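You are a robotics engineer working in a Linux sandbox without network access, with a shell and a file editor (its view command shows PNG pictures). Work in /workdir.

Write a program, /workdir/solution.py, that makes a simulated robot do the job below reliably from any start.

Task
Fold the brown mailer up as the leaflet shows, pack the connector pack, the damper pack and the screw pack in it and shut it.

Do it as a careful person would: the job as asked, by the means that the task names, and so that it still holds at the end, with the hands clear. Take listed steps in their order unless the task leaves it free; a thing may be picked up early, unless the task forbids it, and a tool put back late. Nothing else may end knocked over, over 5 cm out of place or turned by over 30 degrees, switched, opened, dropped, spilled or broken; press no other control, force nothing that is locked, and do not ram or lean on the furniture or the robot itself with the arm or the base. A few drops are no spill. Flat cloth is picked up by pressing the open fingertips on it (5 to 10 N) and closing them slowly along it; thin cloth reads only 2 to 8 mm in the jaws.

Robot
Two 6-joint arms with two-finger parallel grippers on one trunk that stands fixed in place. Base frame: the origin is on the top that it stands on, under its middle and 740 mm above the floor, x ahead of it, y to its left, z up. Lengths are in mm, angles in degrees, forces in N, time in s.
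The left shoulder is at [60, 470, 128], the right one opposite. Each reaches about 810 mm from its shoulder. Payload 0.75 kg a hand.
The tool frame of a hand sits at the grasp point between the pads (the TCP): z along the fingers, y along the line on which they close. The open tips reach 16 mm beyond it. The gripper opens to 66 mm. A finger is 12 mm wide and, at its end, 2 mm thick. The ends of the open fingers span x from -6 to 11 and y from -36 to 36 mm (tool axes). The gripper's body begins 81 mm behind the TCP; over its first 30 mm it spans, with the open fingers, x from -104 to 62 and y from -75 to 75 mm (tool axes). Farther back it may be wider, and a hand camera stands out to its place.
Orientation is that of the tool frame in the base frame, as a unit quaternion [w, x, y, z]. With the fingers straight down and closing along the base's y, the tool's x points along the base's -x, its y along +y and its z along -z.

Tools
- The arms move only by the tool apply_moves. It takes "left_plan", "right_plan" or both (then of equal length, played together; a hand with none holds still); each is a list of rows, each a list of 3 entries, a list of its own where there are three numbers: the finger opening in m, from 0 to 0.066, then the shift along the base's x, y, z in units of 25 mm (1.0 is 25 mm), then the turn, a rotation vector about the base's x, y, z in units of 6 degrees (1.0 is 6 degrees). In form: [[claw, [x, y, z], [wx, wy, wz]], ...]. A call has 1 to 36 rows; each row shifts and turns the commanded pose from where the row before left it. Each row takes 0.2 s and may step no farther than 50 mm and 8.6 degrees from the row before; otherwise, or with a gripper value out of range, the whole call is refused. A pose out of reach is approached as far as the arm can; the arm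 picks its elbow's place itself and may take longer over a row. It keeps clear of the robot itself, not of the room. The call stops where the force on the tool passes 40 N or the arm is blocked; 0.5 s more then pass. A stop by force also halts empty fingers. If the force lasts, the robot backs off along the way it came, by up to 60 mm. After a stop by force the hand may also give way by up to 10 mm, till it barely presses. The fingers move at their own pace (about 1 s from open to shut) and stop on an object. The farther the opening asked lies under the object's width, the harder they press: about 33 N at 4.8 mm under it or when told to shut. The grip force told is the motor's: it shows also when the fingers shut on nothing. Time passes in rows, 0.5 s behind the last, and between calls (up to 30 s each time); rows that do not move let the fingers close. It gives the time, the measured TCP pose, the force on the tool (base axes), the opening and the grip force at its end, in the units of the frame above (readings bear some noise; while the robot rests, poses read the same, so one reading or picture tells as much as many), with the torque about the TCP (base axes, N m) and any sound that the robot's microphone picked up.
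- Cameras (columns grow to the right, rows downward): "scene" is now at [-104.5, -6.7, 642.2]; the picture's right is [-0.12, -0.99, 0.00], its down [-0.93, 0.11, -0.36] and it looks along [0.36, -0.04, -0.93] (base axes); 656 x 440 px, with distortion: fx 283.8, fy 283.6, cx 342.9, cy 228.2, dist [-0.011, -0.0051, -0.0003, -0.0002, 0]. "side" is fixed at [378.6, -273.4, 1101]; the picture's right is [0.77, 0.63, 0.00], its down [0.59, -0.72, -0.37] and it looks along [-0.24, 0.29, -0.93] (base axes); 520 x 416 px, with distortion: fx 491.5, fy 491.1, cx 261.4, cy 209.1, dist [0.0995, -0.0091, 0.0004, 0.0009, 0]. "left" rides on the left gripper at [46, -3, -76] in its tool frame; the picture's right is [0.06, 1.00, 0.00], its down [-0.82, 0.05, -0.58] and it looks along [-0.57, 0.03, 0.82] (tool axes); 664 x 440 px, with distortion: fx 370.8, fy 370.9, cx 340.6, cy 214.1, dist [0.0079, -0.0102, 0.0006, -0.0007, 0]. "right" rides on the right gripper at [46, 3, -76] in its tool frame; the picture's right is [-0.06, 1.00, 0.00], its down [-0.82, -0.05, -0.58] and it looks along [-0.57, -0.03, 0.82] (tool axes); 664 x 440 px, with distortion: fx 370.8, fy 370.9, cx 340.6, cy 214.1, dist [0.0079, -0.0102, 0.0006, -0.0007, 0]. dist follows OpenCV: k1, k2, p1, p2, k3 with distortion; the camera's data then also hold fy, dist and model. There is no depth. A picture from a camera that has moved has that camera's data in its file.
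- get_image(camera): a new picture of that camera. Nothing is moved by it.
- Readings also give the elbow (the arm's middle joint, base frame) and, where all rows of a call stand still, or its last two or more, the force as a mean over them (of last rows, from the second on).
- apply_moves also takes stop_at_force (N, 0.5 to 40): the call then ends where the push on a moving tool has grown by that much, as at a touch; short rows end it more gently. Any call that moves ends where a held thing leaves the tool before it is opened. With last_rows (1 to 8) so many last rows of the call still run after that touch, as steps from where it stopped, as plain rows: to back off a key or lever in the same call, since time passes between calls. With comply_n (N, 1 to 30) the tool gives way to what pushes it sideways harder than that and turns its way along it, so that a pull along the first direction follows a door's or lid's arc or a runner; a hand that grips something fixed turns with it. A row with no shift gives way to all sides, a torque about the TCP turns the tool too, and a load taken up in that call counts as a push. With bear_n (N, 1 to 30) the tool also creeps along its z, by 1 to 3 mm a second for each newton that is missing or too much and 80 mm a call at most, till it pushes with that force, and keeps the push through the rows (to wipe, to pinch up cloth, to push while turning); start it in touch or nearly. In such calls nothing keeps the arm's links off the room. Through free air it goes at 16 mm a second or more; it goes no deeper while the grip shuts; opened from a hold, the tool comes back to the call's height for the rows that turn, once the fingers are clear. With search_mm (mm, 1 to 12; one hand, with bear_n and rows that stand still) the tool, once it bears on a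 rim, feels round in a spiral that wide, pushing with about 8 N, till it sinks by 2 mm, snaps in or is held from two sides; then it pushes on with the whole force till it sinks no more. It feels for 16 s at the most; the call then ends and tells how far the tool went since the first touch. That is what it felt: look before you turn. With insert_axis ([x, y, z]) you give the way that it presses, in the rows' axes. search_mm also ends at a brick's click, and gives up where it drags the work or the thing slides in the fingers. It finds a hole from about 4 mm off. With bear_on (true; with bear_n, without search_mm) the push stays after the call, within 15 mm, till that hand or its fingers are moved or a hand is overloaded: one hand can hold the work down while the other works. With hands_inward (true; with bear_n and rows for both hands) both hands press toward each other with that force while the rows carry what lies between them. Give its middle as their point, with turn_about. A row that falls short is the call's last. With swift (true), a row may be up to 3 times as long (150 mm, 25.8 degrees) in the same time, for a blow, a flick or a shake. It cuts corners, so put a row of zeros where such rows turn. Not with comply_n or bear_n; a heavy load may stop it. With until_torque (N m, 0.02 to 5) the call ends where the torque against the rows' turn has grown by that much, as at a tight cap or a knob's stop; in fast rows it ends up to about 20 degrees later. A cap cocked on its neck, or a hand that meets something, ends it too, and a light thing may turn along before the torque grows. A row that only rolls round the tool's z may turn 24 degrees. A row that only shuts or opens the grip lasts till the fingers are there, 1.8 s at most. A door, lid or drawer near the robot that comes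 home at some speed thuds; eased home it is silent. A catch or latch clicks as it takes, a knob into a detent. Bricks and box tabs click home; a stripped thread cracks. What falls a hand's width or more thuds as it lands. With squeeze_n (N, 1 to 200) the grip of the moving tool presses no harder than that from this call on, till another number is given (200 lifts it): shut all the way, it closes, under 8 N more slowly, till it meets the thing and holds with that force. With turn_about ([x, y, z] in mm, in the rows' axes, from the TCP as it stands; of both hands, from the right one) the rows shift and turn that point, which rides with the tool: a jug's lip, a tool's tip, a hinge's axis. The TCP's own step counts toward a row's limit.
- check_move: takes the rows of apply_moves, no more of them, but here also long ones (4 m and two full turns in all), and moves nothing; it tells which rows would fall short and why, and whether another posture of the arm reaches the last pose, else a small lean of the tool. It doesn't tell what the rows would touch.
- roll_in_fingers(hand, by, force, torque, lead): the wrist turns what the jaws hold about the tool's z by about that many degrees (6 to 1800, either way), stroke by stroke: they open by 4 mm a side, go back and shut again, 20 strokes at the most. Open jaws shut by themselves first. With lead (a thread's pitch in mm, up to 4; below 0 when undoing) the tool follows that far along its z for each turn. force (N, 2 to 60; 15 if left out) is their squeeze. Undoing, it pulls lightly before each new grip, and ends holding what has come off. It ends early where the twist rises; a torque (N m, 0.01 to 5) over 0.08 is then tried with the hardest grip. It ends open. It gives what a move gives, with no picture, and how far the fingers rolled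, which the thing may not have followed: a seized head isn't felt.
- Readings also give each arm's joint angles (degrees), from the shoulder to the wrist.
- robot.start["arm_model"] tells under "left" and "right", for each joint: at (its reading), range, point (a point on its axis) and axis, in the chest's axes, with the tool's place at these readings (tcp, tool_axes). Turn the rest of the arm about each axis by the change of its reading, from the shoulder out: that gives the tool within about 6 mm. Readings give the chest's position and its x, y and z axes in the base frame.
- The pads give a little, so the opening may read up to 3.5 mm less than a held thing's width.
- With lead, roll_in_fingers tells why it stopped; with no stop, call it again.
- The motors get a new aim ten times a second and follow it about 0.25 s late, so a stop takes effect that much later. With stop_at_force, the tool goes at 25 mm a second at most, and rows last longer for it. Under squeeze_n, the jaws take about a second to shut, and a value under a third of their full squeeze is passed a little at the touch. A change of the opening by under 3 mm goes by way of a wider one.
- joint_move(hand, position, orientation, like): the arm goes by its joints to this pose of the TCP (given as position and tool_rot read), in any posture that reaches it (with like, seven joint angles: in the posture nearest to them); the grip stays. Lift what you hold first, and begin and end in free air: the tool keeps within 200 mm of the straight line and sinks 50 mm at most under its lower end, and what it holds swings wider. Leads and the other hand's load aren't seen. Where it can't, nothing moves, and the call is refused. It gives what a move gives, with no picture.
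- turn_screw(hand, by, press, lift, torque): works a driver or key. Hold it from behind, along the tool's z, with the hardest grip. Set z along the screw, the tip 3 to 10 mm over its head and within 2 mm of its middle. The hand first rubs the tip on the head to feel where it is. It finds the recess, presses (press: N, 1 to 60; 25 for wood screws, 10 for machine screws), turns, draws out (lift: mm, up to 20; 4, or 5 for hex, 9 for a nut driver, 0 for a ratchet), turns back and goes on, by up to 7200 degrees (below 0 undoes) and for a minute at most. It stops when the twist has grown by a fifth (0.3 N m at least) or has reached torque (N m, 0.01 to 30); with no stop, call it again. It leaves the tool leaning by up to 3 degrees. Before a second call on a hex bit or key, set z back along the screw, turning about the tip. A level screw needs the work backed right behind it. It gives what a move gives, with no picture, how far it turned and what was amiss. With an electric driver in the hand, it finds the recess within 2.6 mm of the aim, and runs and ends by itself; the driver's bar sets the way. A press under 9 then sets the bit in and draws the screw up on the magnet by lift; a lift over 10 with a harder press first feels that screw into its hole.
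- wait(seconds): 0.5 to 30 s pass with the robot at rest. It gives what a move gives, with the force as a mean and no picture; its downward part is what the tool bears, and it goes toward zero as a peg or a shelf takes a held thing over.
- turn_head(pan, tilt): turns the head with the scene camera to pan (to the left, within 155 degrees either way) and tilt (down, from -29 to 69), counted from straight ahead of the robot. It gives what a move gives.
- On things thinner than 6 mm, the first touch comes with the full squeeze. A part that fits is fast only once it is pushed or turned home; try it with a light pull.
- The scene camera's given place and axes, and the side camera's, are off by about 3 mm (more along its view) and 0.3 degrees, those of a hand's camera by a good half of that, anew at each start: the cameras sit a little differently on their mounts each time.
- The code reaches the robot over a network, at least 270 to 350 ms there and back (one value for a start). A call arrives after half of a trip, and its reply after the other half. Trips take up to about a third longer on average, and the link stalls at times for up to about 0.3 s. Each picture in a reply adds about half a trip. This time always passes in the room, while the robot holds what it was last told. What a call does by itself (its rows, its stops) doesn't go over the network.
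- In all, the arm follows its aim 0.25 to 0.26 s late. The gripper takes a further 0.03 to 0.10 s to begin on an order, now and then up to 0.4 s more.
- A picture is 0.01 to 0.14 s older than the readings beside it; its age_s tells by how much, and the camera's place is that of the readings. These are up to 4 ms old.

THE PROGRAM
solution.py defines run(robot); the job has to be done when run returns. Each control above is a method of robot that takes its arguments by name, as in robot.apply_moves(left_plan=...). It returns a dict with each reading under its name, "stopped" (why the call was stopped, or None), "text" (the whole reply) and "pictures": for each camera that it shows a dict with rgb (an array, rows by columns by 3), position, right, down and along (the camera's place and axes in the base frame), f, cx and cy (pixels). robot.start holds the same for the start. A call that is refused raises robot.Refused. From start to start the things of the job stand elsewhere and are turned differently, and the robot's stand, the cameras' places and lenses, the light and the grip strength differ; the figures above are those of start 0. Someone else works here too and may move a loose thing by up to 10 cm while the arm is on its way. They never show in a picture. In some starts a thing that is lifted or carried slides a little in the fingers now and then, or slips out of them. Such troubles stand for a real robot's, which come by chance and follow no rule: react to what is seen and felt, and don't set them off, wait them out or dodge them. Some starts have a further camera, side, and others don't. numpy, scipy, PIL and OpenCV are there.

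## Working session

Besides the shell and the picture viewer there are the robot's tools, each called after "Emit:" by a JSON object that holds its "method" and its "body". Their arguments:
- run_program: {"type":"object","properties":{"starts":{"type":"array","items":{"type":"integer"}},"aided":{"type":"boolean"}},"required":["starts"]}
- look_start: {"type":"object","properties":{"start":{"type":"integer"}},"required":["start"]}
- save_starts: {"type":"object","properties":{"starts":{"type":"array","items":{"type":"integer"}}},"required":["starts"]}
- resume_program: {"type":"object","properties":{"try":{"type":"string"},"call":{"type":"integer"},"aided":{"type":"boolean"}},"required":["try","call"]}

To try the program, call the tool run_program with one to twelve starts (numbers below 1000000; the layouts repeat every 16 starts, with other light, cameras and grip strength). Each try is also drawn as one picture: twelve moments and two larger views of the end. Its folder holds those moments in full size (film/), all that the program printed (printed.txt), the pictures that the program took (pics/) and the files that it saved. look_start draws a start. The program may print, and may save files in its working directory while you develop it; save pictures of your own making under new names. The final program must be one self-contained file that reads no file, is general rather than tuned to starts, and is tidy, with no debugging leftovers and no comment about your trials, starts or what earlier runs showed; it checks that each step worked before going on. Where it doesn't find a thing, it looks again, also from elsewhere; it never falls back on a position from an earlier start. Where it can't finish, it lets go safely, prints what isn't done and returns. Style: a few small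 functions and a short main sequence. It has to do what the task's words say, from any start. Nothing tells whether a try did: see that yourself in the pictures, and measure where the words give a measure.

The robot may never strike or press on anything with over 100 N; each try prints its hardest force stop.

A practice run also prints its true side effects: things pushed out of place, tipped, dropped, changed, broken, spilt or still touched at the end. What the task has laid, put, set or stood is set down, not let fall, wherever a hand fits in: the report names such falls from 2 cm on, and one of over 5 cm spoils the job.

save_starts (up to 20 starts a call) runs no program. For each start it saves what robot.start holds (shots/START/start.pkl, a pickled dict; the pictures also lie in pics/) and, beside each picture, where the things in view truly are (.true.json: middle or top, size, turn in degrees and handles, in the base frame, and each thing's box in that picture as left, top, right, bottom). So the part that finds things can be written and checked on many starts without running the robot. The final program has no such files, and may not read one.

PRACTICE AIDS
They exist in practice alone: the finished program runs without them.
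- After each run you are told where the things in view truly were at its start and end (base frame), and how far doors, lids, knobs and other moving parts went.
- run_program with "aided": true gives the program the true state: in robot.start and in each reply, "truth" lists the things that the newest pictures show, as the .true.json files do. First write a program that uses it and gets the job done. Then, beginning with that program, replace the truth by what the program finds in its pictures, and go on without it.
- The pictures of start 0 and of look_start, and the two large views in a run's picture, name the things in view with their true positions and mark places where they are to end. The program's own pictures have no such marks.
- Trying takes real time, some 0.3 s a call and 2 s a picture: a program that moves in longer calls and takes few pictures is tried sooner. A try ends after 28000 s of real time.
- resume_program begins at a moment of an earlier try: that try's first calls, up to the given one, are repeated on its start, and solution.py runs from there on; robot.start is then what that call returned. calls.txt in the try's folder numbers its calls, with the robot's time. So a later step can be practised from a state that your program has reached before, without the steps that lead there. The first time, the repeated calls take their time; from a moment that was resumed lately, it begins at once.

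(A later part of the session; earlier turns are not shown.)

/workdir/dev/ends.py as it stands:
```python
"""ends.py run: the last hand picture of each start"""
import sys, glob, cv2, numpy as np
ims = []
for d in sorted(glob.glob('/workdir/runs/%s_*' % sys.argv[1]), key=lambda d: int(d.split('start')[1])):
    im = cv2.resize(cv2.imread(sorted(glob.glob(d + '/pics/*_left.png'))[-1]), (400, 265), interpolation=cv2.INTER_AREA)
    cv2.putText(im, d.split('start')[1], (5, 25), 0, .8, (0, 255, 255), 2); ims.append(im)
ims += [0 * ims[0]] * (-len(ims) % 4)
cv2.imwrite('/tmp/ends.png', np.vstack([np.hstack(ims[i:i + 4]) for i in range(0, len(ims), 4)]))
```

Emit:
{"method": "run_program", "body": {"starts": [96,97,98,99,100,101,102,103,104,105,106,107]}}

```text
start 96: the program ran to its end; ended at 652 s after 357 calls; force stops 0; side effects: none; picture: runs/082_start96/film.png
truly, at the start (base frame, mm): brown mailer middle [172.0, -87.0, 2.0], turned 66.0 degrees; connector pack middle [107.0, 291.0, 28.0], turned 103.0 degrees; brown mailer inside top [169.0, -85.0, 3.0], turned 66.0 degrees; damper pack middle [183.0, 309.0, 23.0], turned 108.0 degrees; screw pack middle [30.0, 272.0, 22.0], turned 98.0 degrees; parts board middle [104.0, 290.0, 6.0], turned 104.0 degrees; brown mailer left front ear middle [204.0, -234.0, 2.0], turned to -0.0 degrees (shut 90.0, open 0.0); brown mailer right inner wall middle [254.0, 95.0, 2.0], turned to 0.0 degrees (shut 90.0, open 0.0); brown mailer right wall top middle [240.0, 64.0, 2.0], turned to 0.0 degrees (shut 90.0, open 0.0); brown mailer left inner wall middle [91.0, -268.0, 2.0], turned to 0.0 degrees (shut 90.0, open 0.0); brown mailer left wall top middle [105.0, -237.0, 2.0], turned to 0.0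 degrees (shut 90.0, open 0.0); brown mailer front wall middle [255.0, -124.0, 2.0], turned to 0.0 degrees (shut 90.0, open 0.0); brown mailer left outer wall middle [119.0, -205.0, 2.0], turned to -0.0 degrees (shut 90.0, open 0.0); brown mailer right outer wall middle [226.0, 32.0, 2.0], turned to -0.0 degrees (shut 90.0, open 0.0)
truly, at the end (base frame, mm): brown mailer middle [114.0, -13.0, 2.0], turned 90.0 degrees; connector pack middle [111.0, -60.0, 19.0], turned -179.0 degrees; brown mailer inside top [110.0, -13.0, 3.0], turned 90.0 degrees; damper pack middle [110.0, -10.0, 14.0], turned 179.0 degrees; screw pack middle [112.0, 40.0, 13.0], turned 178.0 degrees; brown mailer left wall top middle [114.0, -108.0, 64.0], turned to 92.7 degrees (shut 90.0, open 0.0); brown mailer left front ear middle [149.0, -108.0, 33.0], turned to 89.5 degrees (shut 90.0, open 0.0); brown mailer right wall top middle [114.0, 82.0, 64.0], turned to 92.2 degrees (shut 90.0, open 0.0); brown mailer left outer wall middle [114.0, -112.0, 33.0], turned to 89.6 degrees (shut 90.0, open 0.0); brown mailer left lid wing middle [113.0, -100.0, 39.0], turned to 89.0 degrees (shut 90.0, open 0.0); brown mailer left inner wall middle [114.0, -104.0, 33.0], turned to 86.7 degrees (shut 90.0, open 0.0); brown mailer right front ear middle [148.0, 82.0, 33.0], turned to 89.5 degrees (shut 90.0, open 0.0); brown mailer right outer wall middle [114.0, 86.0, 33.0], turned to 89.6 degrees (shut 90.0, open 0.0); brown mailer left back ear middle [82.0, -108.0, 32.0], turned to 89.5 degrees (shut 90.0, open 0.0); parts board middle [104.0, 290.0, 6.0], turned 104.0 degrees; brown mailer right lid wing middle [112.0, 74.0, 39.0], turned to 89.0 degrees (shut 90.0, open 0.0)
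truly, parts that move: brown mailer left front ear turns from 90 (shut) to 0 (open) degrees: -0 at the start, -0.5 to 164.3 on the way, 89.5 at the end; brown mailer right inner wall turns from 90 (shut) to 0 (open) degrees: 0 at the start, 0 to 106.5 on the way, 87.1 at the end; brown mailer right wall top turns from 90 (shut) to 0 (open) degrees: 0 at the start, 0 to 99.4 on the way, 92.2 at the end; brown mailer left inner wall turns from 90 (shut) to 0 (open) degrees: 0 at the start, 0 to 109.4 on the way, 86.7 at the end; brown mailer left wall top turns from 90 (shut) to 0 (open) degrees: 0 at the start, 0 to 99.1 on the way, 92.7 at the end; brown mailer front wall turns from 90 (shut) to 0 (open) degrees: 0 at the start, 0 to 98.8 on the way, 86.9 at the end; brown mailer left outer wall turns from 90 (shut) to 0 (open) degrees: -0 at the start, -0 to 90.4 on the way, 89.6 at the end; brown mailer right outer wall turns from 90 (shut) to 0 (open) degrees: -0 at the start, -0.4 to 90.5 on the way, 89.6 at the end
The mailer is folded, packed and shut.

start 97: the program ran to its end; ended at 648 s after 352 calls; force stops 0; side effects: none; picture: runs/082_start97/film.png
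truly, at the start (base frame, mm): brown mailer middle [180.0, -43.0, 2.0], turned 66.0 degrees; connector pack middle [141.0, 334.0, 28.0], turned 86.0 degrees; brown mailer inside top [177.0, -41.0, 3.0], turned 66.0 degrees; damper pack middle [220.0, 330.0, 23.0], turned 91.0 degrees; screw pack middle [62.0, 338.0, 22.0], turned 81.0 degrees; parts board middle [138.0, 334.0, 6.0], turned 87.0 degrees; brown mailer right inner wall middle [262.0, 139.0, 2.0], turned to 0.0 degrees (shut 90.0, open 0.0); brown mailer right wall top middle [248.0, 107.0, 2.0], turned to 0.0 degrees (shut 90.0, open 0.0); brown mailer left front ear middle [212.0, -190.0, 2.0], turned to -0.0 degrees (shut 90.0, open 0.0); brown mailer right outer wall middle [233.0, 76.0, 2.0], turned to -0.0 degrees (shut 90.0, open 0.0); brown mailer right back ear middle [149.0, 104.0, 2.0], turned to 0.0 degrees (shut 90.0, open 0.0); brown mailer right front ear middle [311.0, 31.0, 2.0], turned to -0.0 degrees (shut 90.0, open 0.0); brown mailer left inner wall middle [98.0, -225.0, 2.0], turned to 0.0 degrees (shut 90.0, open 0.0)
truly, at the end (base frame, mm): brown mailer middle [114.0, -13.0, 2.0], turned 91.0 degrees; connector pack middle [110.0, -61.0, 19.0], turned -179.0 degrees; brown mailer inside top [110.0, -13.0, 3.0], turned 91.0 degrees; damper pack middle [112.0, -5.0, 14.0], turned -179.0 degrees; screw pack middle [124.0, 40.0, 13.0], turned 175.0 degrees; brown mailer left wall top middle [115.0, -108.0, 64.0], turned to 92.8 degrees (shut 90.0, open 0.0); brown mailer right wall top middle [112.0, 82.0, 64.0], turned to 92.7 degrees (shut 90.0, open 0.0); brown mailer left front ear middle [149.0, -108.0, 33.0], turned to 89.5 degrees (shut 90.0, open 0.0); brown mailer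 left outer wall middle [115.0, -112.0, 33.0], turned to 89.6 degrees (shut 90.0, open 0.0); brown mailer left lid wing middle [112.0, -100.0, 39.0], turned to 89.0 degrees (shut 90.0, open 0.0); brown mailer left inner wall middle [115.0, -104.0, 33.0], turned to 86.5 degrees (shut 90.0, open 0.0); brown mailer right front ear middle [147.0, 83.0, 33.0], turned to 89.5 degrees (shut 90.0, open 0.0); brown mailer right outer wall middle [112.0, 85.0, 33.0], turned to 89.6 degrees (shut 90.0, open 0.0); brown mailer left back ear middle [82.0, -109.0, 32.0], turned to 89.5 degrees (shut 90.0, open 0.0); brown mailer right lid wing middle [109.0, 74.0, 39.0], turned to 89.0 degrees (shut 90.0, open 0.0); parts board middle [138.0, 334.0, 6.0], turned 87.0 degrees
truly, parts that move: brown mailer right inner wall turns from 90 (shut) to 0 (open) degrees: 0 at the start, 0 to 107.2 on the way, 86.6 at the end; brown mailer right wall top turns from 90 (shut) to 0 (open) degrees: 0 at the start, 0 to 99.1 on the way, 92.7 at the end; brown mailer left front ear turns from 90 (shut) to 0 (open) degrees: -0 at the start, -1.4 to 161.4 on the way, 89.5 at the end; brown mailer right outer wall turns from 90 (shut) to 0 (open) degrees: -0 at the start, -0.6 to 90.5 on the way, 89.6 at the end; brown mailer right back ear turns from 90 (shut) to 0 (open) degrees: 0 at the start, -2.3 to 140.8 on the way, 89.5 at the end; brown mailer right front ear turns from 90 (shut) to 0 (open) degrees: -0 at the start, -0.9 to 162.4 on the way, 89.5 at the end; brown mailer left inner wall turns from 90 (shut) to 0 (open) degrees: 0 at the start, 0 to 107.8 on the way, 86.5 at the end; brown mailer right lid wing turns from 90 (shut) to 0 (open) degrees: 0 at the start, -1.4 to 91.3 on the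 way, 89 at the end
The mailer is folded, packed and shut.

start 98: the program ran to its end; ended at 685 s after 376 calls; force stops 0; side effects: none; picture: runs/082_start98/film.png
truly, at the start (base frame, mm): brown mailer middle [168.0, -78.0, 2.0], turned 118.0 degrees; connector pack middle [116.0, 256.0, 28.0], turned 106.0 degrees; brown mailer inside top [164.0, -80.0, 3.0], turned 118.0 degrees; damper pack middle [191.0, 279.0, 23.0], turned 111.0 degrees; screw pack middle [40.0, 232.0, 22.0], turned 101.0 degrees; brown mailer left inner wall middle [262.0, -254.0, 2.0], turned to 0.0 degrees (shut 90.0, open 0.0); brown mailer left wall top middle [245.0, -224.0, 2.0], turned to 0.0 degrees (shut 90.0, open 0.0); brown mailer left outer wall middle [229.0, -193.0, 2.0], turned to -0.0 degrees (shut 90.0, open 0.0); brown mailer left front ear middle [304.0, -143.0, 2.0], turned to -0.0 degrees (shut 90.0, open 0.0); parts board middle [113.0, 255.0, 6.0], turned 107.0 degrees; brown mailer left back ear middle [146.0, -227.0, 2.0], turned to 0.0 degrees (shut 90.0, open 0.0); brown mailer left lid wing middle [61.0, -260.0, 2.0], turned to 0.0 degrees (shut 90.0, open 0.0)
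truly, at the end (base frame, mm): brown mailer middle [113.0, -16.0, 2.0], turned 90.0 degrees; connector pack middle [109.0, -63.0, 19.0], turned 180.0 degrees; brown mailer inside top [109.0, -16.0, 3.0], turned 90.0 degrees; damper pack middle [108.0, -15.0, 14.0], turned 177.0 degrees; screw pack middle [111.0, 36.0, 13.0], turned 178.0 degrees; brown mailer left wall top middle [113.0, -111.0, 64.0], turned to 92.5 degrees (shut 90.0, open 0.0); brown mailer left front ear middle [147.0, -111.0, 33.0], turned to 89.5 degrees (shut 90.0, open 0.0); brown mailer right wall top middle [114.0, 80.0, 64.0], turned to 92.8 degrees (shut 90.0, open 0.0); brown mailer left outer wall middle [113.0, -114.0, 33.0], turned to 89.5 degrees (shut 90.0, open 0.0); brown mailer left lid wing middle [109.0, -103.0, 39.0], turned to 89.0 degrees (shut 90.0, open 0.0); brown mailer left inner wall middle [113.0, -107.0, 33.0], turned to 86.9 degrees (shut 90.0, open 0.0); parts board middle [113.0, 255.0, 6.0], turned 107.0 degrees; brown mailer right front ear middle [148.0, 79.0, 33.0], turned to 89.5 degrees (shut 90.0, open 0.0); brown mailer left back ear middle [79.0, -111.0, 33.0], turned to 89.5 degrees (shut 90.0, open 0.0); brown mailer right outer wall middle [114.0, 83.0, 33.0], turned to 89.6 degrees (shut 90.0, open 0.0); brown mailer right lid wing middle [110.0, 72.0, 39.0], turned to 89.0 degrees (shut 90.0, open 0.0)
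truly, parts that move: brown mailer left inner wall turns from 90 (shut) to 0 (open) degrees: 0 at the start, 0 to 106.8 on the way, 86.9 at the end; brown mailer left wall top turns from 90 (shut) to 0 (open) degrees: 0 at the start, 0 to 99.1 on the way, 92.5 at the end; brown mailer left outer wall turns from 90 (shut) to 0 (open) degrees: -0 at the start, -0 to 90.4 on the way, 89.5 at the end; brown mailer left front ear turns from 90 (shut) to 0 (open) degrees: -0 at the start, -1.2 to 161.5 on the way, 89.5 at the end; brown mailer left back ear turns from 90 (shut) to 0 (open) degrees: 0 at the start, -3.1 to 157.6 on the way, 89.5 at the end; brown mailer left lid wing turns from 90 (shut) to 0 (open) degrees: 0 at the start, 0 to 92.6 on the way, 89 at the end; brown mailer right front ear turns from 90 (shut) to 0 (open) degrees: -0 at the start, -0.9 to 163.2 on the way, 89.5 at the end; brown mailer right inner wall turns from 90 (shut) to 0 (open) degrees: 0 at the start, 0 to 105.5 on the way, 86.6 at the end
put_in: the fingers missed the pack
The mailer is folded, packed and shut.

start 99: the program ran to its end; ended at 653 s after 354 calls; force stops 0; side effects: none; picture: runs/082_start99/film.png
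truly, at the start (base frame, mm): brown mailer middle [179.0, -29.0, 2.0], turned 78.0 degrees; connector pack middle [126.0, 269.0, 28.0], turned 99.0 degrees; brown mailer inside top [175.0, -29.0, 3.0], turned 78.0 degrees; damper pack middle [204.0, 282.0, 23.0], turned 104.0 degrees; screw pack middle [48.0, 256.0, 22.0], turned 94.0 degrees; parts board middle [123.0, 268.0, 6.0], turned 100.0 degrees; brown mailer right inner wall middle [220.0, 166.0, 2.0], turned to 0.0 degrees (shut 90.0, open 0.0); brown mailer right wall top middle [212.0, 132.0, 2.0], turned to 0.0 degrees (shut 90.0, open 0.0); brown mailer right outer wall middle [205.0, 98.0, 2.0], turned to -0.0 degrees (shut 90.0, open 0.0); brown mailer right front ear middle [291.0, 71.0, 2.0], turned to -0.0 degrees (shut 90.0, open 0.0); brown mailer left front ear middle [241.0, -166.0, 2.0], turned to -0.0 degrees (shut 90.0, open 0.0); brown mailer left inner wall middle [138.0, -224.0, 2.0], turned to 0.0 degrees (shut 90.0, open 0.0); brown mailer right back ear middle [116.0, 108.0, 2.0], turned to 0.0 degrees (shut 90.0, open 0.0); brown mailer left wall top middle [145.0, -191.0, 2.0], turned to 0.0 degrees (shut 90.0, open 0.0); brown mailer left outer wall middle [152.0, -157.0, 2.0], turned to -0.0 degrees (shut 90.0, open 0.0)
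truly, at the end (base frame, mm): brown mailer middle [114.0, -15.0, 2.0], turned 89.0 degrees; connector pack middle [110.0, -60.0, 19.0], turned 179.0 degrees; brown mailer inside top [110.0, -15.0, 3.0], turned 89.0 degrees; damper pack middle [108.0, -17.0, 14.0], turned 177.0 degrees; screw pack middle [112.0, 36.0, 13.0], turned 176.0 degrees; brown mailer left wall top middle [113.0, -110.0, 64.0], turned to 92.9 degrees (shut 90.0, open 0.0); brown mailer left front ear middle [147.0, -111.0, 33.0], turned to 89.5 degrees (shut 90.0, open 0.0); brown mailer right wall top middle [115.0, 80.0, 64.0], turned to 92.4 degrees (shut 90.0, open 0.0); brown mailer left outer wall middle [113.0, -114.0, 33.0], turned to 89.5 degrees (shut 90.0, open 0.0); brown mailer left lid wing middle [108.0, -102.0, 39.0], turned to 89.0 degrees (shut 90.0, open 0.0); brown mailer left inner wall middle [113.0, -106.0, 33.0], turned to 86.4 degrees (shut 90.0, open 0.0); parts board middle [123.0, 269.0, 6.0], turned 100.0 degrees; brown mailer right front ear middle [150.0, 80.0, 33.0], turned to 89.5 degrees (shut 90.0, open 0.0); brown mailer right outer wall middle [116.0, 84.0, 33.0], turned to 89.5 degrees (shut 90.0, open 0.0); brown mailer right lid wing middle [111.0, 72.0, 39.0], turned to 89.0 degrees (shut 90.0, open 0.0); brown mailer right inner wall middle [115.0, 76.0, 33.0], turned to 87.0 degrees (shut 90.0, open 0.0)
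truly, parts that move: brown mailer right inner wall turns from 90 (shut) to 0 (open) degrees: 0 at the start, 0 to 109.1 on the way, 87 at the end; brown mailer right wall top turns from 90 (shut) to 0 (open) degrees: 0 at the start, 0 to 99.2 on the way, 92.4 at the end; brown mailer right outer wall turns from 90 (shut) to 0 (open) degrees: -0 at the start, -0.7 to 90.4 on the way, 89.5 at the end; brown mailer right front ear turns from 90 (shut) to 0 (open) degrees: -0 at the start, -1 to 161.9 on the way, 89.5 at the end; brown mailer left front ear turns from 90 (shut) to 0 (open) degrees: -0 at the start, -1.4 to 161.6 on the way, 89.5 at the end; brown mailer left inner wall turns from 90 (shut) to 0 (open) degrees: 0 at the start, 0 to 108.9 on the way, 86.4 at the end; brown mailer right back ear turns from 90 (shut) to 0 (open) degrees: 0 at the start, -1.3 to 142.9 on the way, 89.5 at the end; brown mailer left wall top turns from 90 (shut) to 0 (open) degrees: 0 at the start, 0 to 98.9 on the way, 92.9 at the end
The mailer is folded, packed and shut.

start 100: the program ran to its end; ended at 642 s after 350 calls; force stops 0; side effects: none; picture: runs/082_start100/film.png
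truly, at the start (base frame, mm): brown mailer middle [181.0, -98.0, 2.0], turned 110.0 degrees; connector pack middle [136.0, 288.0, 28.0], turned 95.0 degrees; brown mailer inside top [178.0, -99.0, 3.0], turned 110.0 degrees; damper pack middle [215.0, 297.0, 23.0], turned 100.0 degrees; screw pack middle [58.0, 279.0, 22.0], turned 90.0 degrees; brown mailer left inner wall middle [249.0, -285.0, 2.0], turned to 0.0 degrees (shut 90.0, open 0.0); brown mailer left wall top middle [238.0, -253.0, 2.0], turned to 0.0 degrees (shut 90.0, open 0.0); parts board middle [133.0, 288.0, 6.0], turned 96.0 degrees; brown mailer left front ear middle [307.0, -181.0, 2.0], turned to -0.0 degrees (shut 90.0, open 0.0); brown mailer left outer wall middle [226.0, -220.0, 2.0], turned to -0.0 degrees (shut 90.0, open 0.0); brown mailer left back ear middle [139.0, -242.0, 2.0], turned to 0.0 degrees (shut 90.0, open 0.0)
truly, at the end (base frame, mm): brown mailer middle [112.0, -16.0, 2.0], turned 90.0 degrees; connector pack middle [112.0, -61.0, 19.0], turned -178.0 degrees; brown mailer inside top [108.0, -16.0, 3.0], turned 90.0 degrees; damper pack middle [109.0, -11.0, 14.0], turned 180.0 degrees; screw pack middle [111.0, 36.0, 13.0], turned 179.0 degrees; brown mailer left wall top middle [112.0, -111.0, 64.0], turned to 92.7 degrees (shut 90.0, open 0.0); brown mailer left front ear middle [147.0, -111.0, 33.0], turned to 89.5 degrees (shut 90.0, open 0.0); brown mailer right wall top middle [111.0, 79.0, 64.0], turned to 92.7 degrees (shut 90.0, open 0.0); brown mailer left outer wall middle [112.0, -114.0, 33.0], turned to 89.6 degrees (shut 90.0, open 0.0); brown mailer left lid wing middle [111.0, -103.0, 39.0], turned to 89.0 degrees (shut 90.0, open 0.0); brown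 mailer left inner wall middle [112.0, -107.0, 33.0], turned to 86.7 degrees (shut 90.0, open 0.0); parts board middle [133.0, 288.0, 6.0], turned 96.0 degrees; brown mailer right front ear middle [146.0, 79.0, 33.0], turned to 89.5 degrees (shut 90.0, open 0.0); brown mailer left back ear middle [80.0, -111.0, 31.0], turned to 89.5 degrees (shut 90.0, open 0.0); brown mailer right outer wall middle [111.0, 83.0, 33.0], turned to 89.6 degrees (shut 90.0, open 0.0); brown mailer right lid wing middle [110.0, 72.0, 39.0], turned to 89.0 degrees (shut 90.0, open 0.0)
truly, parts that move: brown mailer left inner wall turns from 90 (shut) to 0 (open) degrees: 0 at the start, 0 to 109.5 on the way, 86.7 at the end; brown mailer left wall top turns from 90 (shut) to 0 (open) degrees: 0 at the start, 0 to 99.1 on the way, 92.7 at the end; brown mailer left front ear turns from 90 (shut) to 0 (open) degrees: -0 at the start, -0.6 to 165.8 on the way, 89.5 at the end; brown mailer left outer wall turns from 90 (shut) to 0 (open) degrees: -0 at the start, -0 to 90.4 on the way, 89.6 at the end; brown mailer left back ear turns from 90 (shut) to 0 (open) degrees: 0 at the start, -0.7 to 161.8 on the way, 89.5 at the end; brown mailer right front ear turns from 90 (shut) to 0 (open) degrees: -0 at the start, -0.5 to 161.1 on the way, 89.5 at the end; brown mailer right inner wall turns from 90 (shut) to 0 (open) degrees: 0 at the start, 0 to 101.2 on the way, 86.7 at the end; brown mailer right wall top turns from 90 (shut) to 0 (open) degrees: 0 at the start, 0 to 99.2 on the way, 92.7 at the end
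The mailer is folded, packed and shut.

start 101: the program ran to its end; ended at 680 s after 375 calls; force stops 0; side effects: none; picture: runs/082_start101/film.png
truly, at the start (base frame, mm): brown mailer middle [152.0, -108.0, 2.0], turned 70.0 degrees; connector pack middle [135.0, 282.0, 28.0], turned 85.0 degrees; brown mailer inside top [148.0, -107.0, 3.0], turned 70.0 degrees; damper pack middle [214.0, 277.0, 23.0], turned 90.0 degrees; screw pack middle [56.0, 288.0, 22.0], turned 80.0 degrees; brown mailer left front ear middle [194.0, -253.0, 2.0], turned to -0.0 degrees (shut 90.0, open 0.0); parts board middle [132.0, 282.0, 6.0], turned 86.0 degrees; brown mailer left inner wall middle [84.0, -295.0, 2.0], turned to 0.0 degrees (shut 90.0, open 0.0); brown mailer left wall top middle [95.0, -263.0, 2.0], turned to 0.0 degrees (shut 90.0, open 0.0); brown mailer front wall middle [237.0, -139.0, 2.0], turned to 0.0 degrees (shut 90.0, open 0.0); brown mailer left outer wall middle [107.0, -230.0, 2.0], turned to -0.0 degrees (shut 90.0, open 0.0)
truly, at the end (base frame, mm): brown mailer middle [116.0, -15.0, 2.0], turned 89.0 degrees; connector pack middle [111.0, -64.0, 19.0], turned 178.0 degrees; brown mailer inside top [112.0, -15.0, 3.0], turned 89.0 degrees; screw pack middle [113.0, 36.0, 13.0], turned 179.0 degrees; brown mailer left wall top middle [115.0, -110.0, 64.0], turned to 92.3 degrees (shut 90.0, open 0.0); brown mailer right wall top middle [118.0, 80.0, 64.0], turned to 91.8 degrees (shut 90.0, open 0.0); brown mailer left front ear middle [150.0, -111.0, 33.0], turned to 89.5 degrees (shut 90.0, open 0.0); brown mailer left outer wall middle [115.0, -114.0, 33.0], turned to 89.6 degrees (shut 90.0, open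 0.0); brown mailer left lid wing middle [114.0, -102.0, 39.0], turned to 89.0 degrees (shut 90.0, open 0.0); brown mailer left inner wall middle [115.0, -106.0, 33.0], turned to 87.1 degrees (shut 90.0, open 0.0); parts board middle [132.0, 282.0, 6.0], turned 86.0 degrees; brown mailer right front ear middle [152.0, 80.0, 33.0], turned to 89.5 degrees (shut 90.0, open 0.0); brown mailer right outer wall middle [118.0, 84.0, 33.0], turned to 89.6 degrees (shut 90.0, open 0.0); brown mailer right lid wing middle [116.0, 72.0, 39.0], turned to 89.0 degrees (shut 90.0, open 0.0); brown mailer left back ear middle [83.0, -110.0, 32.0], turned to 89.5 degrees (shut 90.0, open 0.0); brown mailer right inner wall middle [117.0, 76.0, 33.0], turned to 87.5 degrees (shut 90.0, open 0.0)
truly, parts that move: brown mailer left front ear turns from 90 (shut) to 0 (open) degrees: -0 at the start, -0.9 to 162.3 on the way, 89.5 at the end; brown mailer left inner wall turns from 90 (shut) to 0 (open) degrees: 0 at the start, 0 to 109.1 on the way, 87.1 at the end; brown mailer left wall top turns from 90 (shut) to 0 (open) degrees: 0 at the start, 0 to 98.8 on the way, 92.3 at the end; brown mailer front wall turns from 90 (shut) to 0 (open) degrees: 0 at the start, 0 to 98.6 on the way, 86.6 at the end; brown mailer left outer wall turns from 90 (shut) to 0 (open) degrees: -0 at the start, -0.1 to 90.4 on the way, 89.6 at the end; brown mailer right inner wall turns from 90 (shut) to 0 (open) degrees: 0 at the start, 0 to 110 on the way, 87.5 at the end; brown mailer right wall top turns from 90 (shut) to 0 (open) degrees: 0 at the start, 0 to 99.2 on the way, 91.8 at the end; brown mailer right outer wall turns from 90 (shut) to 0 (open) degrees: -0 at the start, -0.5 to 90.4 on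 the way, 89.6 at the end
put_in: the fingers missed the pack
The mailer is folded, packed and shut.

start 102: the program ran to its end; ended at 685 s after 372 calls; force stops 0; side effects: none; picture: runs/082_start102/film.png
truly, at the start (base frame, mm): brown mailer middle [165.0, -93.0, 2.0], turned 75.0 degrees; connector pack middle [130.0, 284.0, 28.0], turned 84.0 degrees; brown mailer inside top [161.0, -92.0, 3.0], turned 75.0 degrees; damper pack middle [209.0, 277.0, 23.0], turned 89.0 degrees; screw pack middle [52.0, 291.0, 22.0], turned 79.0 degrees; brown mailer right front ear middle [283.0, 0.0, 2.0], turned to -0.0 degrees (shut 90.0, open 0.0); brown mailer right outer wall middle [200.0, 32.0, 2.0], turned to -0.0 degrees (shut 90.0, open 0.0); brown mailer right wall top middle [209.0, 66.0, 2.0], turned to 0.0 degrees (shut 90.0, open 0.0); brown mailer right inner wall middle [218.0, 99.0, 2.0], turned to 0.0 degrees (shut 90.0, open 0.0); brown mailer front wall middle [252.0, -117.0, 2.0], turned to 0.0 degrees (shut 90.0, open 0.0); brown mailer right back ear middle [111.0, 47.0, 2.0], turned to 0.0 degrees (shut 90.0, open 0.0); brown mailer back wall middle [78.0, -69.0, 2.0], turned to -0.0 degrees (shut 90.0, open 0.0); brown mailer left front ear middle [219.0, -234.0, 2.0], turned to -0.0 degrees (shut 90.0, open 0.0); brown mailer right lid wing middle [21.0, 61.0, 2.0], turned to 0.0 degrees (shut 90.0, open 0.0); brown mailer left outer wall middle [130.0, -219.0, 2.0], turned to -0.0 degrees (shut 90.0, open 0.0); parts board middle [127.0, 284.0, 6.0], turned 85.0 degrees
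truly, at the end (base frame, mm): brown mailer middle [113.0, -15.0, 2.0], turned 89.0 degrees; connector pack middle [110.0, -60.0, 19.0], turned -180.0 degrees; brown mailer inside top [109.0, -15.0, 3.0], turned 89.0 degrees; damper pack middle [106.0, -14.0, 14.0], turned -180.0 degrees; screw pack middle [113.0, 37.0, 13.0], turned 178.0 degrees; brown mailer left wall top middle [111.0, -110.0, 64.0], turned to 92.7 degrees (shut 90.0, open 0.0); brown mailer right wall top middle [114.0, 80.0, 64.0], turned to 92.1 degrees (shut 90.0, open 0.0); brown mailer left front ear middle [145.0, -111.0, 33.0], turned to 89.5 degrees (shut 90.0, open 0.0); brown mailer left outer wall middle [111.0, -114.0, 33.0], turned to 89.6 degrees (shut 90.0, open 0.0); brown mailer left lid wing middle [109.0, -103.0, 39.0], turned to 89.0 degrees (shut 90.0, open 0.0); parts board middle [127.0, 284.0, 6.0], turned 85.0 degrees; brown mailer left inner wall middle [111.0, -107.0, 33.0], turned to 86.7 degrees (shut 90.0, open 0.0); brown mailer right front ear middle [149.0, 79.0, 33.0], turned to 89.5 degrees (shut 90.0, open 0.0); brown mailer right outer wall middle [115.0, 83.0, 33.0], turned to 89.6 degrees (shut 90.0, open 0.0); brown mailer right lid wing middle [112.0, 72.0, 39.0], turned to 89.0 degrees (shut 90.0, open 0.0); brown mailer right inner wall middle [114.0, 76.0, 33.0], turned to 87.2 degrees (shut 90.0, open 0.0)
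truly, parts that move: brown mailer right front ear turns from 90 (shut) to 0 (open) degrees: -0 at the start, -0.7 to 163.5 on the way, 89.5 at the end; brown mailer right outer wall turns from 90 (shut) to 0 (open) degrees: -0 at the start, -0.5 to 90.5 on the way, 89.6 at the end; brown mailer right wall top turns from 90 (shut) to 0 (open) degrees: 0 at the start, 0 to 99 on the way, 92.1 at the end; brown mailer right inner wall turns from 90 (shut) to 0 (open) degrees: 0 at the start, 0 to 110.1 on the way, 87.2 at the end; brown mailer front wall turns from 90 (shut) to 0 (open) degrees: 0 at the start, 0 to 98.1 on the way, 86.8 at the end; brown mailer right back ear turns from 90 (shut) to 0 (open) degrees: 0 at the start, -0.1 to 142.9 on the way, 89.5 at the end; brown mailer back wall turns from 90 (shut) to 0 (open) degrees: -0 at the start, -0.1 to 134.2 on the way, 89.7 at the end; brown mailer left front ear turns from 90 (shut) to 0 (open) degrees: -0 at the start, -1.1 to 162.3 on the way, 89.5 at the end
put_in: the fingers missed the pack
The mailer is folded, packed and shut.

start 103: the program ran to its end; ended at 778 s after 426 calls; force stops 0; side effects: none; picture: runs/082_start103/film.png
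truly, at the start (base frame, mm): brown mailer middle [183.0, -49.0, 2.0], turned 97.0 degrees; connector pack middle [130.0, 287.0, 28.0], turned 86.0 degrees; brown mailer inside top [179.0, -49.0, 3.0], turned 97.0 degrees; damper pack middle [209.0, 284.0, 23.0], turned 91.0 degrees; screw pack middle [51.0, 291.0, 22.0], turned 81.0 degrees; parts board middle [127.0, 287.0, 6.0], turned 87.0 degrees; brown mailer left inner wall middle [207.0, -246.0, 2.0], turned to 0.0 degrees (shut 90.0, open 0.0); brown mailer right inner wall middle [159.0, 149.0, 2.0], turned to 0.0 degrees (shut 90.0, open 0.0); brown mailer left wall top middle [203.0, -212.0, 2.0], turned to 0.0 degrees (shut 90.0, open 0.0); brown mailer right front ear middle [257.0, 82.0, 2.0], turned to -0.0 degrees (shut 90.0, open 0.0); brown mailer left front ear middle [286.0, -158.0, 2.0], turned to -0.0 degrees (shut 90.0, open 0.0); brown mailer right wall top middle [163.0, 115.0, 2.0], turned to 0.0 degrees (shut 90.0, open 0.0); brown mailer left outer wall middle [198.0, -178.0, 2.0], turned to -0.0 degrees (shut 90.0, open 0.0); brown mailer right outer wall middle [167.0, 80.0, 2.0], turned to -0.0 degrees (shut 90.0, open 0.0)
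truly, at the end (base frame, mm): brown mailer middle [112.0, -18.0, 2.0], turned 89.0 degrees; connector pack middle [110.0, -64.0, 19.0], turned 180.0 degrees; brown mailer inside top [108.0, -18.0, 3.0], turned 89.0 degrees; damper pack middle [108.0, -16.0, 14.0], turned 178.0 degrees; screw pack middle [111.0, 33.0, 13.0], turned 178.0 degrees; brown mailer left wall top middle [111.0, -113.0, 64.0], turned to 92.6 degrees (shut 90.0, open 0.0); brown mailer left front ear middle [146.0, -113.0, 33.0], turned to 89.5 degrees (shut 90.0, open 0.0); brown mailer right wall top middle [113.0, 78.0, 65.0], turned to 90.9 degrees (shut 90.0, open 0.0); brown mailer left outer wall middle [111.0, -116.0, 33.0], turned to 89.6 degrees (shut 90.0, open 0.0); brown mailer left lid wing middle [109.0, -105.0, 39.0], turned to 89.0 degrees (shut 90.0, open 0.0); brown mailer left inner wall middle [111.0, -109.0, 33.0], turned to 86.8 degrees (shut 90.0, open 0.0); parts board middle [127.0, 287.0, 6.0], turned 87.0 degrees; brown mailer right front ear middle [148.0, 77.0, 33.0], turned to 89.5 degrees (shut 90.0, open 0.0); brown mailer left back ear middle [78.0, -112.0, 32.0], turned to 89.5 degrees (shut 90.0, open 0.0); brown mailer right outer wall middle [113.0, 81.0, 33.0], turned to 89.6 degrees (shut 90.0, open 0.0); brown mailer right lid wing middle [111.0, 70.0, 39.0], turned to 88.9 degrees (shut 90.0, open 0.0)
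truly, parts that move: brown mailer left inner wall turns from 90 (shut) to 0 (open) degrees: 0 at the start, 0 to 108.4 on the way, 86.8 at the end; brown mailer right inner wall turns from 90 (shut) to 0 (open) degrees: 0 at the start, 0 to 111.8 on the way, 88.5 at the end; brown mailer left wall top turns from 90 (shut) to 0 (open) degrees: 0 at the start, 0 to 99 on the way, 92.6 at the end; brown mailer right front ear turns from 90 (shut) to 0 (open) degrees: -0 at the start, -0.6 to 162.3 on the way, 89.5 at the end; brown mailer left front ear turns from 90 (shut) to 0 (open) degrees: -0 at the start, -0.7 to 163.5 on the way, 89.5 at the end; brown mailer right wall top turns from 90 (shut) to 0 (open) degrees: 0 at the start, 0 to 98.8 on the way, 90.9 at the end; brown mailer left outer wall turns from 90 (shut) to 0 (open) degrees: -0 at the start, -0.1 to 90.4 on the way, 89.6 at the end; brown mailer right outer wall turns from 90 (shut) to 0 (open) degrees: -0 at the start, -0.5 to 90.5 on the way, 89.6 at the end
fold_side: the tabs did not click home
put_in: the fingers missed the pack
The mailer is folded, packed and shut.

start 104: the program ran to its end; ended at 680 s after 361 calls; force stops 0; side effects: none; picture: runs/082_start104/film.png
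truly, at the start (base frame, mm): brown mailer middle [175.0, -41.0, 2.0], turned 113.0 degrees; connector pack middle [123.0, 302.0, 28.0], turned 83.0 degrees; brown mailer inside top [172.0, -42.0, 3.0], turned 113.0 degrees; damper pack middle [201.0, 294.0, 23.0], turned 88.0 degrees; screw pack middle [44.0, 310.0, 22.0], turned 78.0 degrees; brown mailer left inner wall middle [254.0, -224.0, 2.0], turned to 0.0 degrees (shut 90.0, open 0.0); parts board middle [120.0, 303.0, 6.0], turned 84.0 degrees; brown mailer left wall top middle [240.0, -192.0, 2.0], turned to 0.0 degrees (shut 90.0, open 0.0); brown mailer right front ear middle [210.0, 106.0, 2.0], turned to -0.0 degrees (shut 90.0, open 0.0); brown mailer left outer wall middle [226.0, -160.0, 2.0], turned to -0.0 degrees (shut 90.0, open 0.0); brown mailer right inner wall middle [97.0, 142.0, 2.0], turned to 0.0 degrees (shut 90.0, open 0.0); brown mailer left front ear middle [305.0, -117.0, 2.0], turned to -0.0 degrees (shut 90.0, open 0.0); brown mailer right wall top middle [111.0, 111.0, 2.0], turned to 0.0 degrees (shut 90.0, open 0.0); brown mailer left back ear middle [141.0, -187.0, 2.0], turned to 0.0 degrees (shut 90.0, open 0.0); brown mailer right outer wall middle [124.0, 79.0, 2.0], turned to -0.0 degrees (shut 90.0, open 0.0)
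truly, at the end (base frame, mm): brown mailer middle [113.0, -17.0, 2.0], turned 89.0 degrees; connector pack middle [108.0, -61.0, 19.0], turned 180.0 degrees; brown mailer inside top [109.0, -17.0, 3.0], turned 89.0 degrees; damper pack middle [104.0, -16.0, 14.0], turned 173.0 degrees; screw pack middle [110.0, 35.0, 13.0], turned 177.0 degrees; brown mailer left wall top middle [111.0, -112.0, 64.0], turned to 92.5 degrees (shut 90.0, open 0.0); brown mailer right wall top middle [116.0, 78.0, 64.0], turned to 91.9 degrees (shut 90.0, open 0.0); brown mailer left front ear middle [145.0, -113.0, 33.0], turned to 89.5 degrees (shut 90.0, open 0.0); brown mailer left outer wall middle [111.0, -115.0, 33.0], turned to 89.6 degrees (shut 90.0, open 0.0); brown mailer left lid wing middle [109.0, -104.0, 39.0], turned to 89.0 degrees (shut 90.0, open 0.0); brown mailer left inner wall middle [111.0, -108.0, 33.0], turned to 86.9 degrees (shut 90.0, open 0.0); brown mailer right front ear middle [150.0, 77.0, 33.0], turned to 89.5 degrees (shut 90.0, open 0.0); parts board middle [120.0, 303.0, 6.0], turned 84.0 degrees; brown mailer right outer wall middle [116.0, 82.0, 33.0], turned to 89.6 degrees (shut 90.0, open 0.0); brown mailer left back ear middle [78.0, -111.0, 32.0], turned to 89.5 degrees (shut 90.0, open 0.0); brown mailer right lid wing middle [113.0, 71.0, 39.0], turned to 89.0 degrees (shut 90.0, open 0.0)
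truly, parts that move: brown mailer left inner wall turns from 90 (shut) to 0 (open) degrees: 0 at the start, 0 to 108.5 on the way, 86.9 at the end; brown mailer left wall top turns from 90 (shut) to 0 (open) degrees: 0 at the start, 0 to 98.8 on the way, 92.5 at the end; brown mailer right front ear turns from 90 (shut) to 0 (open) degrees: -0 at the start, -0.8 to 162.6 on the way, 89.5 at the end; brown mailer left outer wall turns from 90 (shut) to 0 (open) degrees: -0 at the start, -0 to 90.4 on the way, 89.6 at the end; brown mailer right inner wall turns from 90 (shut) to 0 (open) degrees: 0 at the start, 0 to 109.8 on the way, 87.5 at the end; brown mailer left front ear turns from 90 (shut) to 0 (open) degrees: -0 at the start, -1.2 to 161.9 on the way, 89.5 at the end; brown mailer right wall top turns from 90 (shut) to 0 (open) degrees: 0 at the start, 0 to 99.3 on the way, 91.9 at the end; brown mailer left back ear turns from 90 (shut) to 0 (open) degrees: 0 at the start, -1 to 161 on the way, 89.5 at the end
The mailer is folded, packed and shut.

start 105: the program ran to its end; ended at 619 s after 348 calls; force stops 0; side effects: none; picture: runs/082_start105/film.png
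truly, at the start (base frame, mm): brown mailer middle [175.0, -96.0, 2.0], turned 64.0 degrees; connector pack middle [141.0, 306.0, 28.0], turned 81.0 degrees; brown mailer inside top [171.0, -94.0, 3.0], turned 64.0 degrees; damper pack middle [219.0, 295.0, 23.0], turned 86.0 degrees; screw pack middle [63.0, 317.0, 22.0], turned 76.0 degrees; parts board middle [138.0, 306.0, 6.0], turned 82.0 degrees; brown mailer left front ear middle [202.0, -244.0, 2.0], turned to -0.0 degrees (shut 90.0, open 0.0); brown mailer right inner wall middle [262.0, 83.0, 2.0], turned to 0.0 degrees (shut 90.0, open 0.0); brown mailer right wall top middle [247.0, 52.0, 2.0], turned to 0.0 degrees (shut 90.0, open 0.0); brown mailer front wall middle [256.0, -136.0, 2.0], turned to 0.0 degrees (shut 90.0, open 0.0); brown mailer left inner wall middle [87.0, -275.0, 2.0], turned to 0.0 degrees (shut 90.0, open 0.0); brown mailer left wall top middle [102.0, -244.0, 2.0], turned to 0.0 degrees (shut 90.0, open 0.0); brown mailer left outer wall middle [118.0, -213.0, 2.0], turned to -0.0 degrees (shut 90.0, open 0.0); brown mailer right outer wall middle [232.0, 21.0, 2.0], turned to -0.0 degrees (shut 90.0, open 0.0); brown mailer right back ear middle [148.0, 52.0, 2.0], turned to 0.0 degrees (shut 90.0, open 0.0)
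truly, at the end (base frame, mm): brown mailer middle [113.0, -15.0, 2.0], turned 90.0 degrees; connector pack middle [111.0, -62.0, 19.0], turned -179.0 degrees; brown mailer inside top [109.0, -15.0, 3.0], turned 90.0 degrees; damper pack middle [106.0, -19.0, 14.0], turned 177.0 degrees; screw pack middle [113.0, 35.0, 13.0], turned 178.0 degrees; brown mailer left wall top middle [113.0, -110.0, 64.0], turned to 92.4 degrees (shut 90.0, open 0.0); brown mailer right wall top middle [114.0, 81.0, 64.0], turned to 92.1 degrees (shut 90.0, open 0.0); brown mailer left front ear middle [147.0, -110.0, 33.0], turned to 89.5 degrees (shut 90.0, open 0.0); brown mailer left outer wall middle [113.0, -113.0, 33.0], turned to 89.6 degrees (shut 90.0, open 0.0); brown mailer left lid wing middle [110.0, -102.0, 39.0], turned to 89.0 degrees (shut 90.0, open 0.0); brown mailer left inner wall middle [113.0, -106.0, 33.0], turned to 86.9 degrees (shut 90.0, open 0.0); brown mailer right front ear middle [148.0, 80.0, 33.0], turned to 89.5 degrees (shut 90.0, open 0.0); parts board middle [138.0, 306.0, 6.0], turned 82.0 degrees; brown mailer right outer wall middle [114.0, 84.0, 33.0], turned to 89.6 degrees (shut 90.0, open 0.0); brown mailer right lid wing middle [111.0, 73.0, 39.0], turned to 89.0 degrees (shut 90.0, open 0.0); brown mailer left back ear middle [79.0, -110.0, 32.0], turned to 89.5 degrees (shut 90.0, open 0.0)
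truly, parts that move: brown mailer left front ear turns from 90 (shut) to 0 (open) degrees: -0 at the start, -1.4 to 167.3 on the way, 89.5 at the end; brown mailer right inner wall turns from 90 (shut) to 0 (open) degrees: 0 at the start, 0 to 109.1 on the way, 87.3 at the end; brown mailer right wall top turns from 90 (shut) to 0 (open) degrees: 0 at the start, 0 to 99.1 on the way, 92.1 at the end; brown mailer front wall turns from 90 (shut) to 0 (open) degrees: 0 at the start, 0 to 97 on the way, 87.2 at the end; brown mailer left inner wall turns from 90 (shut) to 0 (open) degrees: 0 at the start, 0 to 109.4 on the way, 86.9 at the end; brown mailer left wall top turns from 90 (shut) to 0 (open) degrees: 0 at the start, 0 to 99.1 on the way, 92.4 at the end; brown mailer left outer wall turns from 90 (shut) to 0 (open) degrees: -0 at the start, -0 to 90.4 on the way, 89.6 at the end; brown mailer right outer wall turns from 90 (shut) to 0 (open) degrees: -0 at the start, -0.9 to 90.5 on the way, 89.6 at the end
The mailer is folded, packed and shut.

start 106: the program ran to its end; ended at 651 s after 353 calls; force stops 0; side effects: none; picture: runs/082_start106/film.png
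truly, at the start (base frame, mm): brown mailer middle [165.0, -93.0, 2.0], turned 55.0 degrees; connector pack middle [158.0, 262.0, 28.0], turned 86.0 degrees; brown mailer inside top [162.0, -91.0, 3.0], turned 55.0 degrees; damper pack middle [236.0, 257.0, 23.0], turned 91.0 degrees; screw pack middle [79.0, 267.0, 22.0], turned 81.0 degrees; brown mailer left front ear middle [169.0, -244.0, 2.0], turned to -0.0 degrees (shut 90.0, open 0.0); parts board middle [155.0, 262.0, 6.0], turned 87.0 degrees; brown mailer front wall middle [239.0, -145.0, 2.0], turned to 0.0 degrees (shut 90.0, open 0.0)
truly, at the end (base frame, mm): brown mailer middle [112.0, -15.0, 2.0], turned 90.0 degrees; connector pack middle [111.0, -64.0, 19.0], turned 180.0 degrees; brown mailer inside top [108.0, -15.0, 3.0], turned 90.0 degrees; damper pack middle [110.0, -19.0, 14.0], turned 180.0 degrees; screw pack middle [115.0, 35.0, 13.0], turned 179.0 degrees; brown mailer left wall top middle [112.0, -111.0, 64.0], turned to 92.8 degrees (shut 90.0, open 0.0); brown mailer right wall top middle [112.0, 80.0, 64.0], turned to 92.8 degrees (shut 90.0, open 0.0); brown mailer left front ear middle [146.0, -111.0, 33.0], turned to 89.5 degrees (shut 90.0, open 0.0); parts board middle [155.0, 262.0, 6.0], turned 87.0 degrees; brown mailer left outer wall middle [112.0, -114.0, 33.0], turned to 89.6 degrees (shut 90.0, open 0.0); brown mailer left lid wing middle [110.0, -103.0, 39.0], turned to 89.0 degrees (shut 90.0, open 0.0); brown mailer left inner wall middle [112.0, -107.0, 33.0], turned to 86.6 degrees (shut 90.0, open 0.0); brown mailer right front ear middle [147.0, 80.0, 33.0], turned to 89.5 degrees (shut 90.0, open 0.0); brown mailer right outer wall middle [112.0, 83.0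, 33.0], turned to 89.6 degrees (shut 90.0, open 0.0); brown mailer left back ear middle [79.0, -111.0, 32.0], turned to 89.5 degrees (shut 90.0, open 0.0); brown mailer right lid wing middle [110.0, 72.0, 39.0], turned to 89.0 degrees (shut 90.0, open 0.0)
truly, parts that move: brown mailer left front ear turns from 90 (shut) to 0 (open) degrees: -0 at the start, -0.8 to 166.3 on the way, 89.5 at the end; brown mailer front wall turns from 90 (shut) to 0 (open) degrees: 0 at the start, 0 to 98.1 on the way, 87.2 at the end; brown mailer right inner wall turns from 90 (shut) to 0 (open) degrees: 0 at the start, 0 to 106.9 on the way, 86.6 at the end; brown mailer right wall top turns from 90 (shut) to 0 (open) degrees: 0 at the start, 0 to 99.2 on the way, 92.8 at the end; brown mailer right back ear turns from 90 (shut) to 0 (open) degrees: 0 at the start, 0 to 139.5 on the way, 89.5 at the end; brown mailer right outer wall turns from 90 (shut) to 0 (open) degrees: -0 at the start, -0.6 to 90.5 on the way, 89.6 at the end; brown mailer right lid wing turns from 90 (shut) to 0 (open) degrees: 0 at the start, -2.7 to 93 on the way, 89 at the end; brown mailer right front ear turns from 90 (shut) to 0 (open) degrees: -0 at the start, -0.7 to 162.7 on the way, 89.5 at the end
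The mailer is folded, packed and shut.

start 107: the program ran to its end; ended at 682 s after 358 calls; force stops 0; side effects: none; picture: runs/082_start107/film.png
truly, at the start (base frame, mm): brown mailer middle [179.0, -80.0, 2.0], turned 110.0 degrees; connector pack middle [100.0, 315.0, 28.0], turned 89.0 degrees; brown mailer inside top [175.0, -81.0, 3.0], turned 110.0 degrees; damper pack middle [179.0, 315.0, 23.0], turned 94.0 degrees; screw pack middle [21.0, 314.0, 22.0], turned 84.0 degrees; brown mailer front wall middle [263.0, -48.0, 2.0], turned to 0.0 degrees (shut 90.0, open 0.0); brown mailer right front ear middle [220.0, 65.0, 2.0], turned to -0.0 degrees (shut 90.0, open 0.0); brown mailer right outer wall middle [134.0, 42.0, 2.0], turned to -0.0 degrees (shut 90.0, open 0.0); brown mailer left front ear middle [304.0, -163.0, 2.0], turned to -0.0 degrees (shut 90.0, open 0.0); brown mailer right wall top middle [122.0, 75.0, 2.0], turned to 0.0 degrees (shut 90.0, open 0.0); brown mailer right inner wall middle [110.0, 107.0, 2.0], turned to 0.0 degrees (shut 90.0, open 0.0); brown mailer left outer wall middle [224.0, -202.0, 2.0], turned to -0.0 degrees (shut 90.0, open 0.0); brown mailer back wall middle [94.0, -111.0, 2.0], turned to -0.0 degrees (shut 90.0, open 0.0); brown mailer right back ear middle [53.0, 3.0, 2.0], turned to 0.0 degrees (shut 90.0, open 0.0); brown mailer left wall top middle [236.0, -234.0, 2.0], turned to 0.0 degrees (shut 90.0, open 0.0); brown mailer left inner wall middle [248.0, -267.0, 2.0], turned to 0.0 degrees (shut 90.0, open 0.0)
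truly, at the end (base frame, mm): brown mailer middle [113.0, -16.0, 2.0], turned 89.0 degrees; connector pack middle [106.0, -63.0, 19.0], turned 179.0 degrees; brown mailer inside top [109.0, -16.0, 3.0], turned 89.0 degrees; damper pack middle [102.0, -14.0, 14.0], turned 177.0 degrees; screw pack middle [109.0, 37.0, 13.0], turned 178.0 degrees; brown mailer left wall top middle [112.0, -111.0, 64.0], turned to 92.3 degrees (shut 90.0, open 0.0); brown mailer right wall top middle [115.0, 80.0, 64.0], turned to 91.4 degrees (shut 90.0, open 0.0); brown mailer left front ear middle [146.0, -111.0, 33.0], turned to 89.5 degrees (shut 90.0, open 0.0); brown mailer left outer wall middle [112.0, -114.0, 33.0], turned to 89.5 degrees (shut 90.0, open 0.0); brown mailer left lid wing middle [107.0, -103.0, 39.0], turned to 89.0 degrees (shut 90.0, open 0.0); brown mailer left inner wall middle [112.0, -107.0, 33.0], turned to 87.1 degrees (shut 90.0, open 0.0); brown mailer right front ear middle [149.0, 79.0, 33.0], turned to 89.5 degrees (shut 90.0, open 0.0); brown mailer right outer wall middle [115.0, 83.0, 33.0], turned to 89.5 degrees (shut 90.0, open 0.0); brown mailer right lid wing middle [110.0, 72.0, 39.0], turned to 89.0 degrees (shut 90.0, open 0.0); brown mailer left back ear middle [78.0, -110.0, 33.0], turned to 89.5 degrees (shut 90.0, open 0.0); brown mailer right inner wall middle [115.0, 76.0, 33.0], turned to 87.9 degrees (shut 90.0, open 0.0)
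truly, parts that move: brown mailer front wall turns from 90 (shut) to 0 (open) degrees: 0 at the start, 0 to 97.9 on the way, 87.1 at the end; brown mailer right front ear turns from 90 (shut) to 0 (open) degrees: -0 at the start, -0.6 to 163.2 on the way, 89.5 at the end; brown mailer right outer wall turns from 90 (shut) to 0 (open) degrees: -0 at the start, -0.4 to 90.4 on the way, 89.5 at the end; brown mailer left front ear turns from 90 (shut) to 0 (open) degrees: -0 at the start, -0.6 to 162 on the way, 89.5 at the end; brown mailer right wall top turns from 90 (shut) to 0 (open) degrees: 0 at the start, 0 to 99.1 on the way, 91.4 at the end; brown mailer right inner wall turns from 90 (shut) to 0 (open) degrees: 0 at the start, 0 to 110.8 on the way, 87.9 at the end; brown mailer left outer wall turns from 90 (shut) to 0 (open) degrees: -0 at the start, -0 to 90.4 on the way, 89.5 at the end; brown mailer back wall turns from 90 (shut) to 0 (open) degrees: -0 at the start, -0 to 134.3 on the way, 87.6 at the end
The mailer is folded, packed and shut.
```

```bash
cd /workdir && python dev/ends.py 082; ls runs/082_start101 runs/082_start101/pics | tail -60; cat dev/pl.sh; cat dev/sum.sh
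```

```text
305_left.json
305_left.png
311_scene.json
311_scene.png
312_right.json
312_right.png
321_left.json
321_left.png
323_scene.json
323_scene.png
324_right.json
324_right.png
325_scene.json
325_scene.png
326_right.json
326_right.png
328_scene.json
328_scene.png
330_left.json
330_left.png
332_left.json
332_left.png
338_scene.json
338_scene.png
339_right.json
339_right.png
348_left.json
348_left.png
350_scene.json
350_scene.png
351_right.json
351_right.png
352_scene.json
352_scene.png
353_left.json
353_left.png
354_right.json
354_right.png
362_scene.json
362_scene.png
363_right.json
363_right.png
377_scene.json
377_scene.png
378_left.json
378_left.png
379_right.json
379_right.png
381_scene.json
381_scene.png
382_left.json
382_left.png
383_right.json
383_right.png
407_scene.json
407_scene.png
408_left.json
408_left.png
409_right.json
409_right.png
#!/bin/bash
# pl.sh run: the packing in short
for d in /workdir/runs/$1*; do echo "-- ${d##*/}"; sed -n '/^== [567]/,/^== [8e]/p' $d/log.txt | grep -E '^== [567]|  pack|DROP|RETRY|held \[|floor|slot|!!|TROUBLE|Error' | sed -E 's/^== . put the ([a-z]+).*/\n[\1]/; s/^ +//; s/^pack ([0-9]+) [a-z]+ (.)[a-z]+ true /\1\2 /; s/ fit / f/; s/ err / e/; s/stopped in row ([0-9]+) .left hand.: the (force|held).*/row \1 \2/; s/ +/ /g; s/floor \[.* ([0-9.-]+) ?\]/floor \1/' | awk '/^[0-9]+[sl] /{if ($2==last) $2=""; else last=$2} {print}' | cut -c1-70 | tr '\n' ';' | sed 's/;;/\n/g'; echo; done
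#!/bin/bash
# sum.sh run: the state at the end and all that was amiss
for d in /workdir/runs/$1_*; do echo "-- ${d##*/}"; grep -E '^==|!!|TROUBLE|Error|RETRY' $d/log.txt | sed -E 's/^== ([0-9]+) .*/[\1]/; s/ *!! *//; s/; the commanded pose.*//; s/ \| stops so far[^|]*//; s/^stops so far[^|]*\|? ?//' | cut -c1-${2:-170} | tr '\n' ' '; echo; done
```

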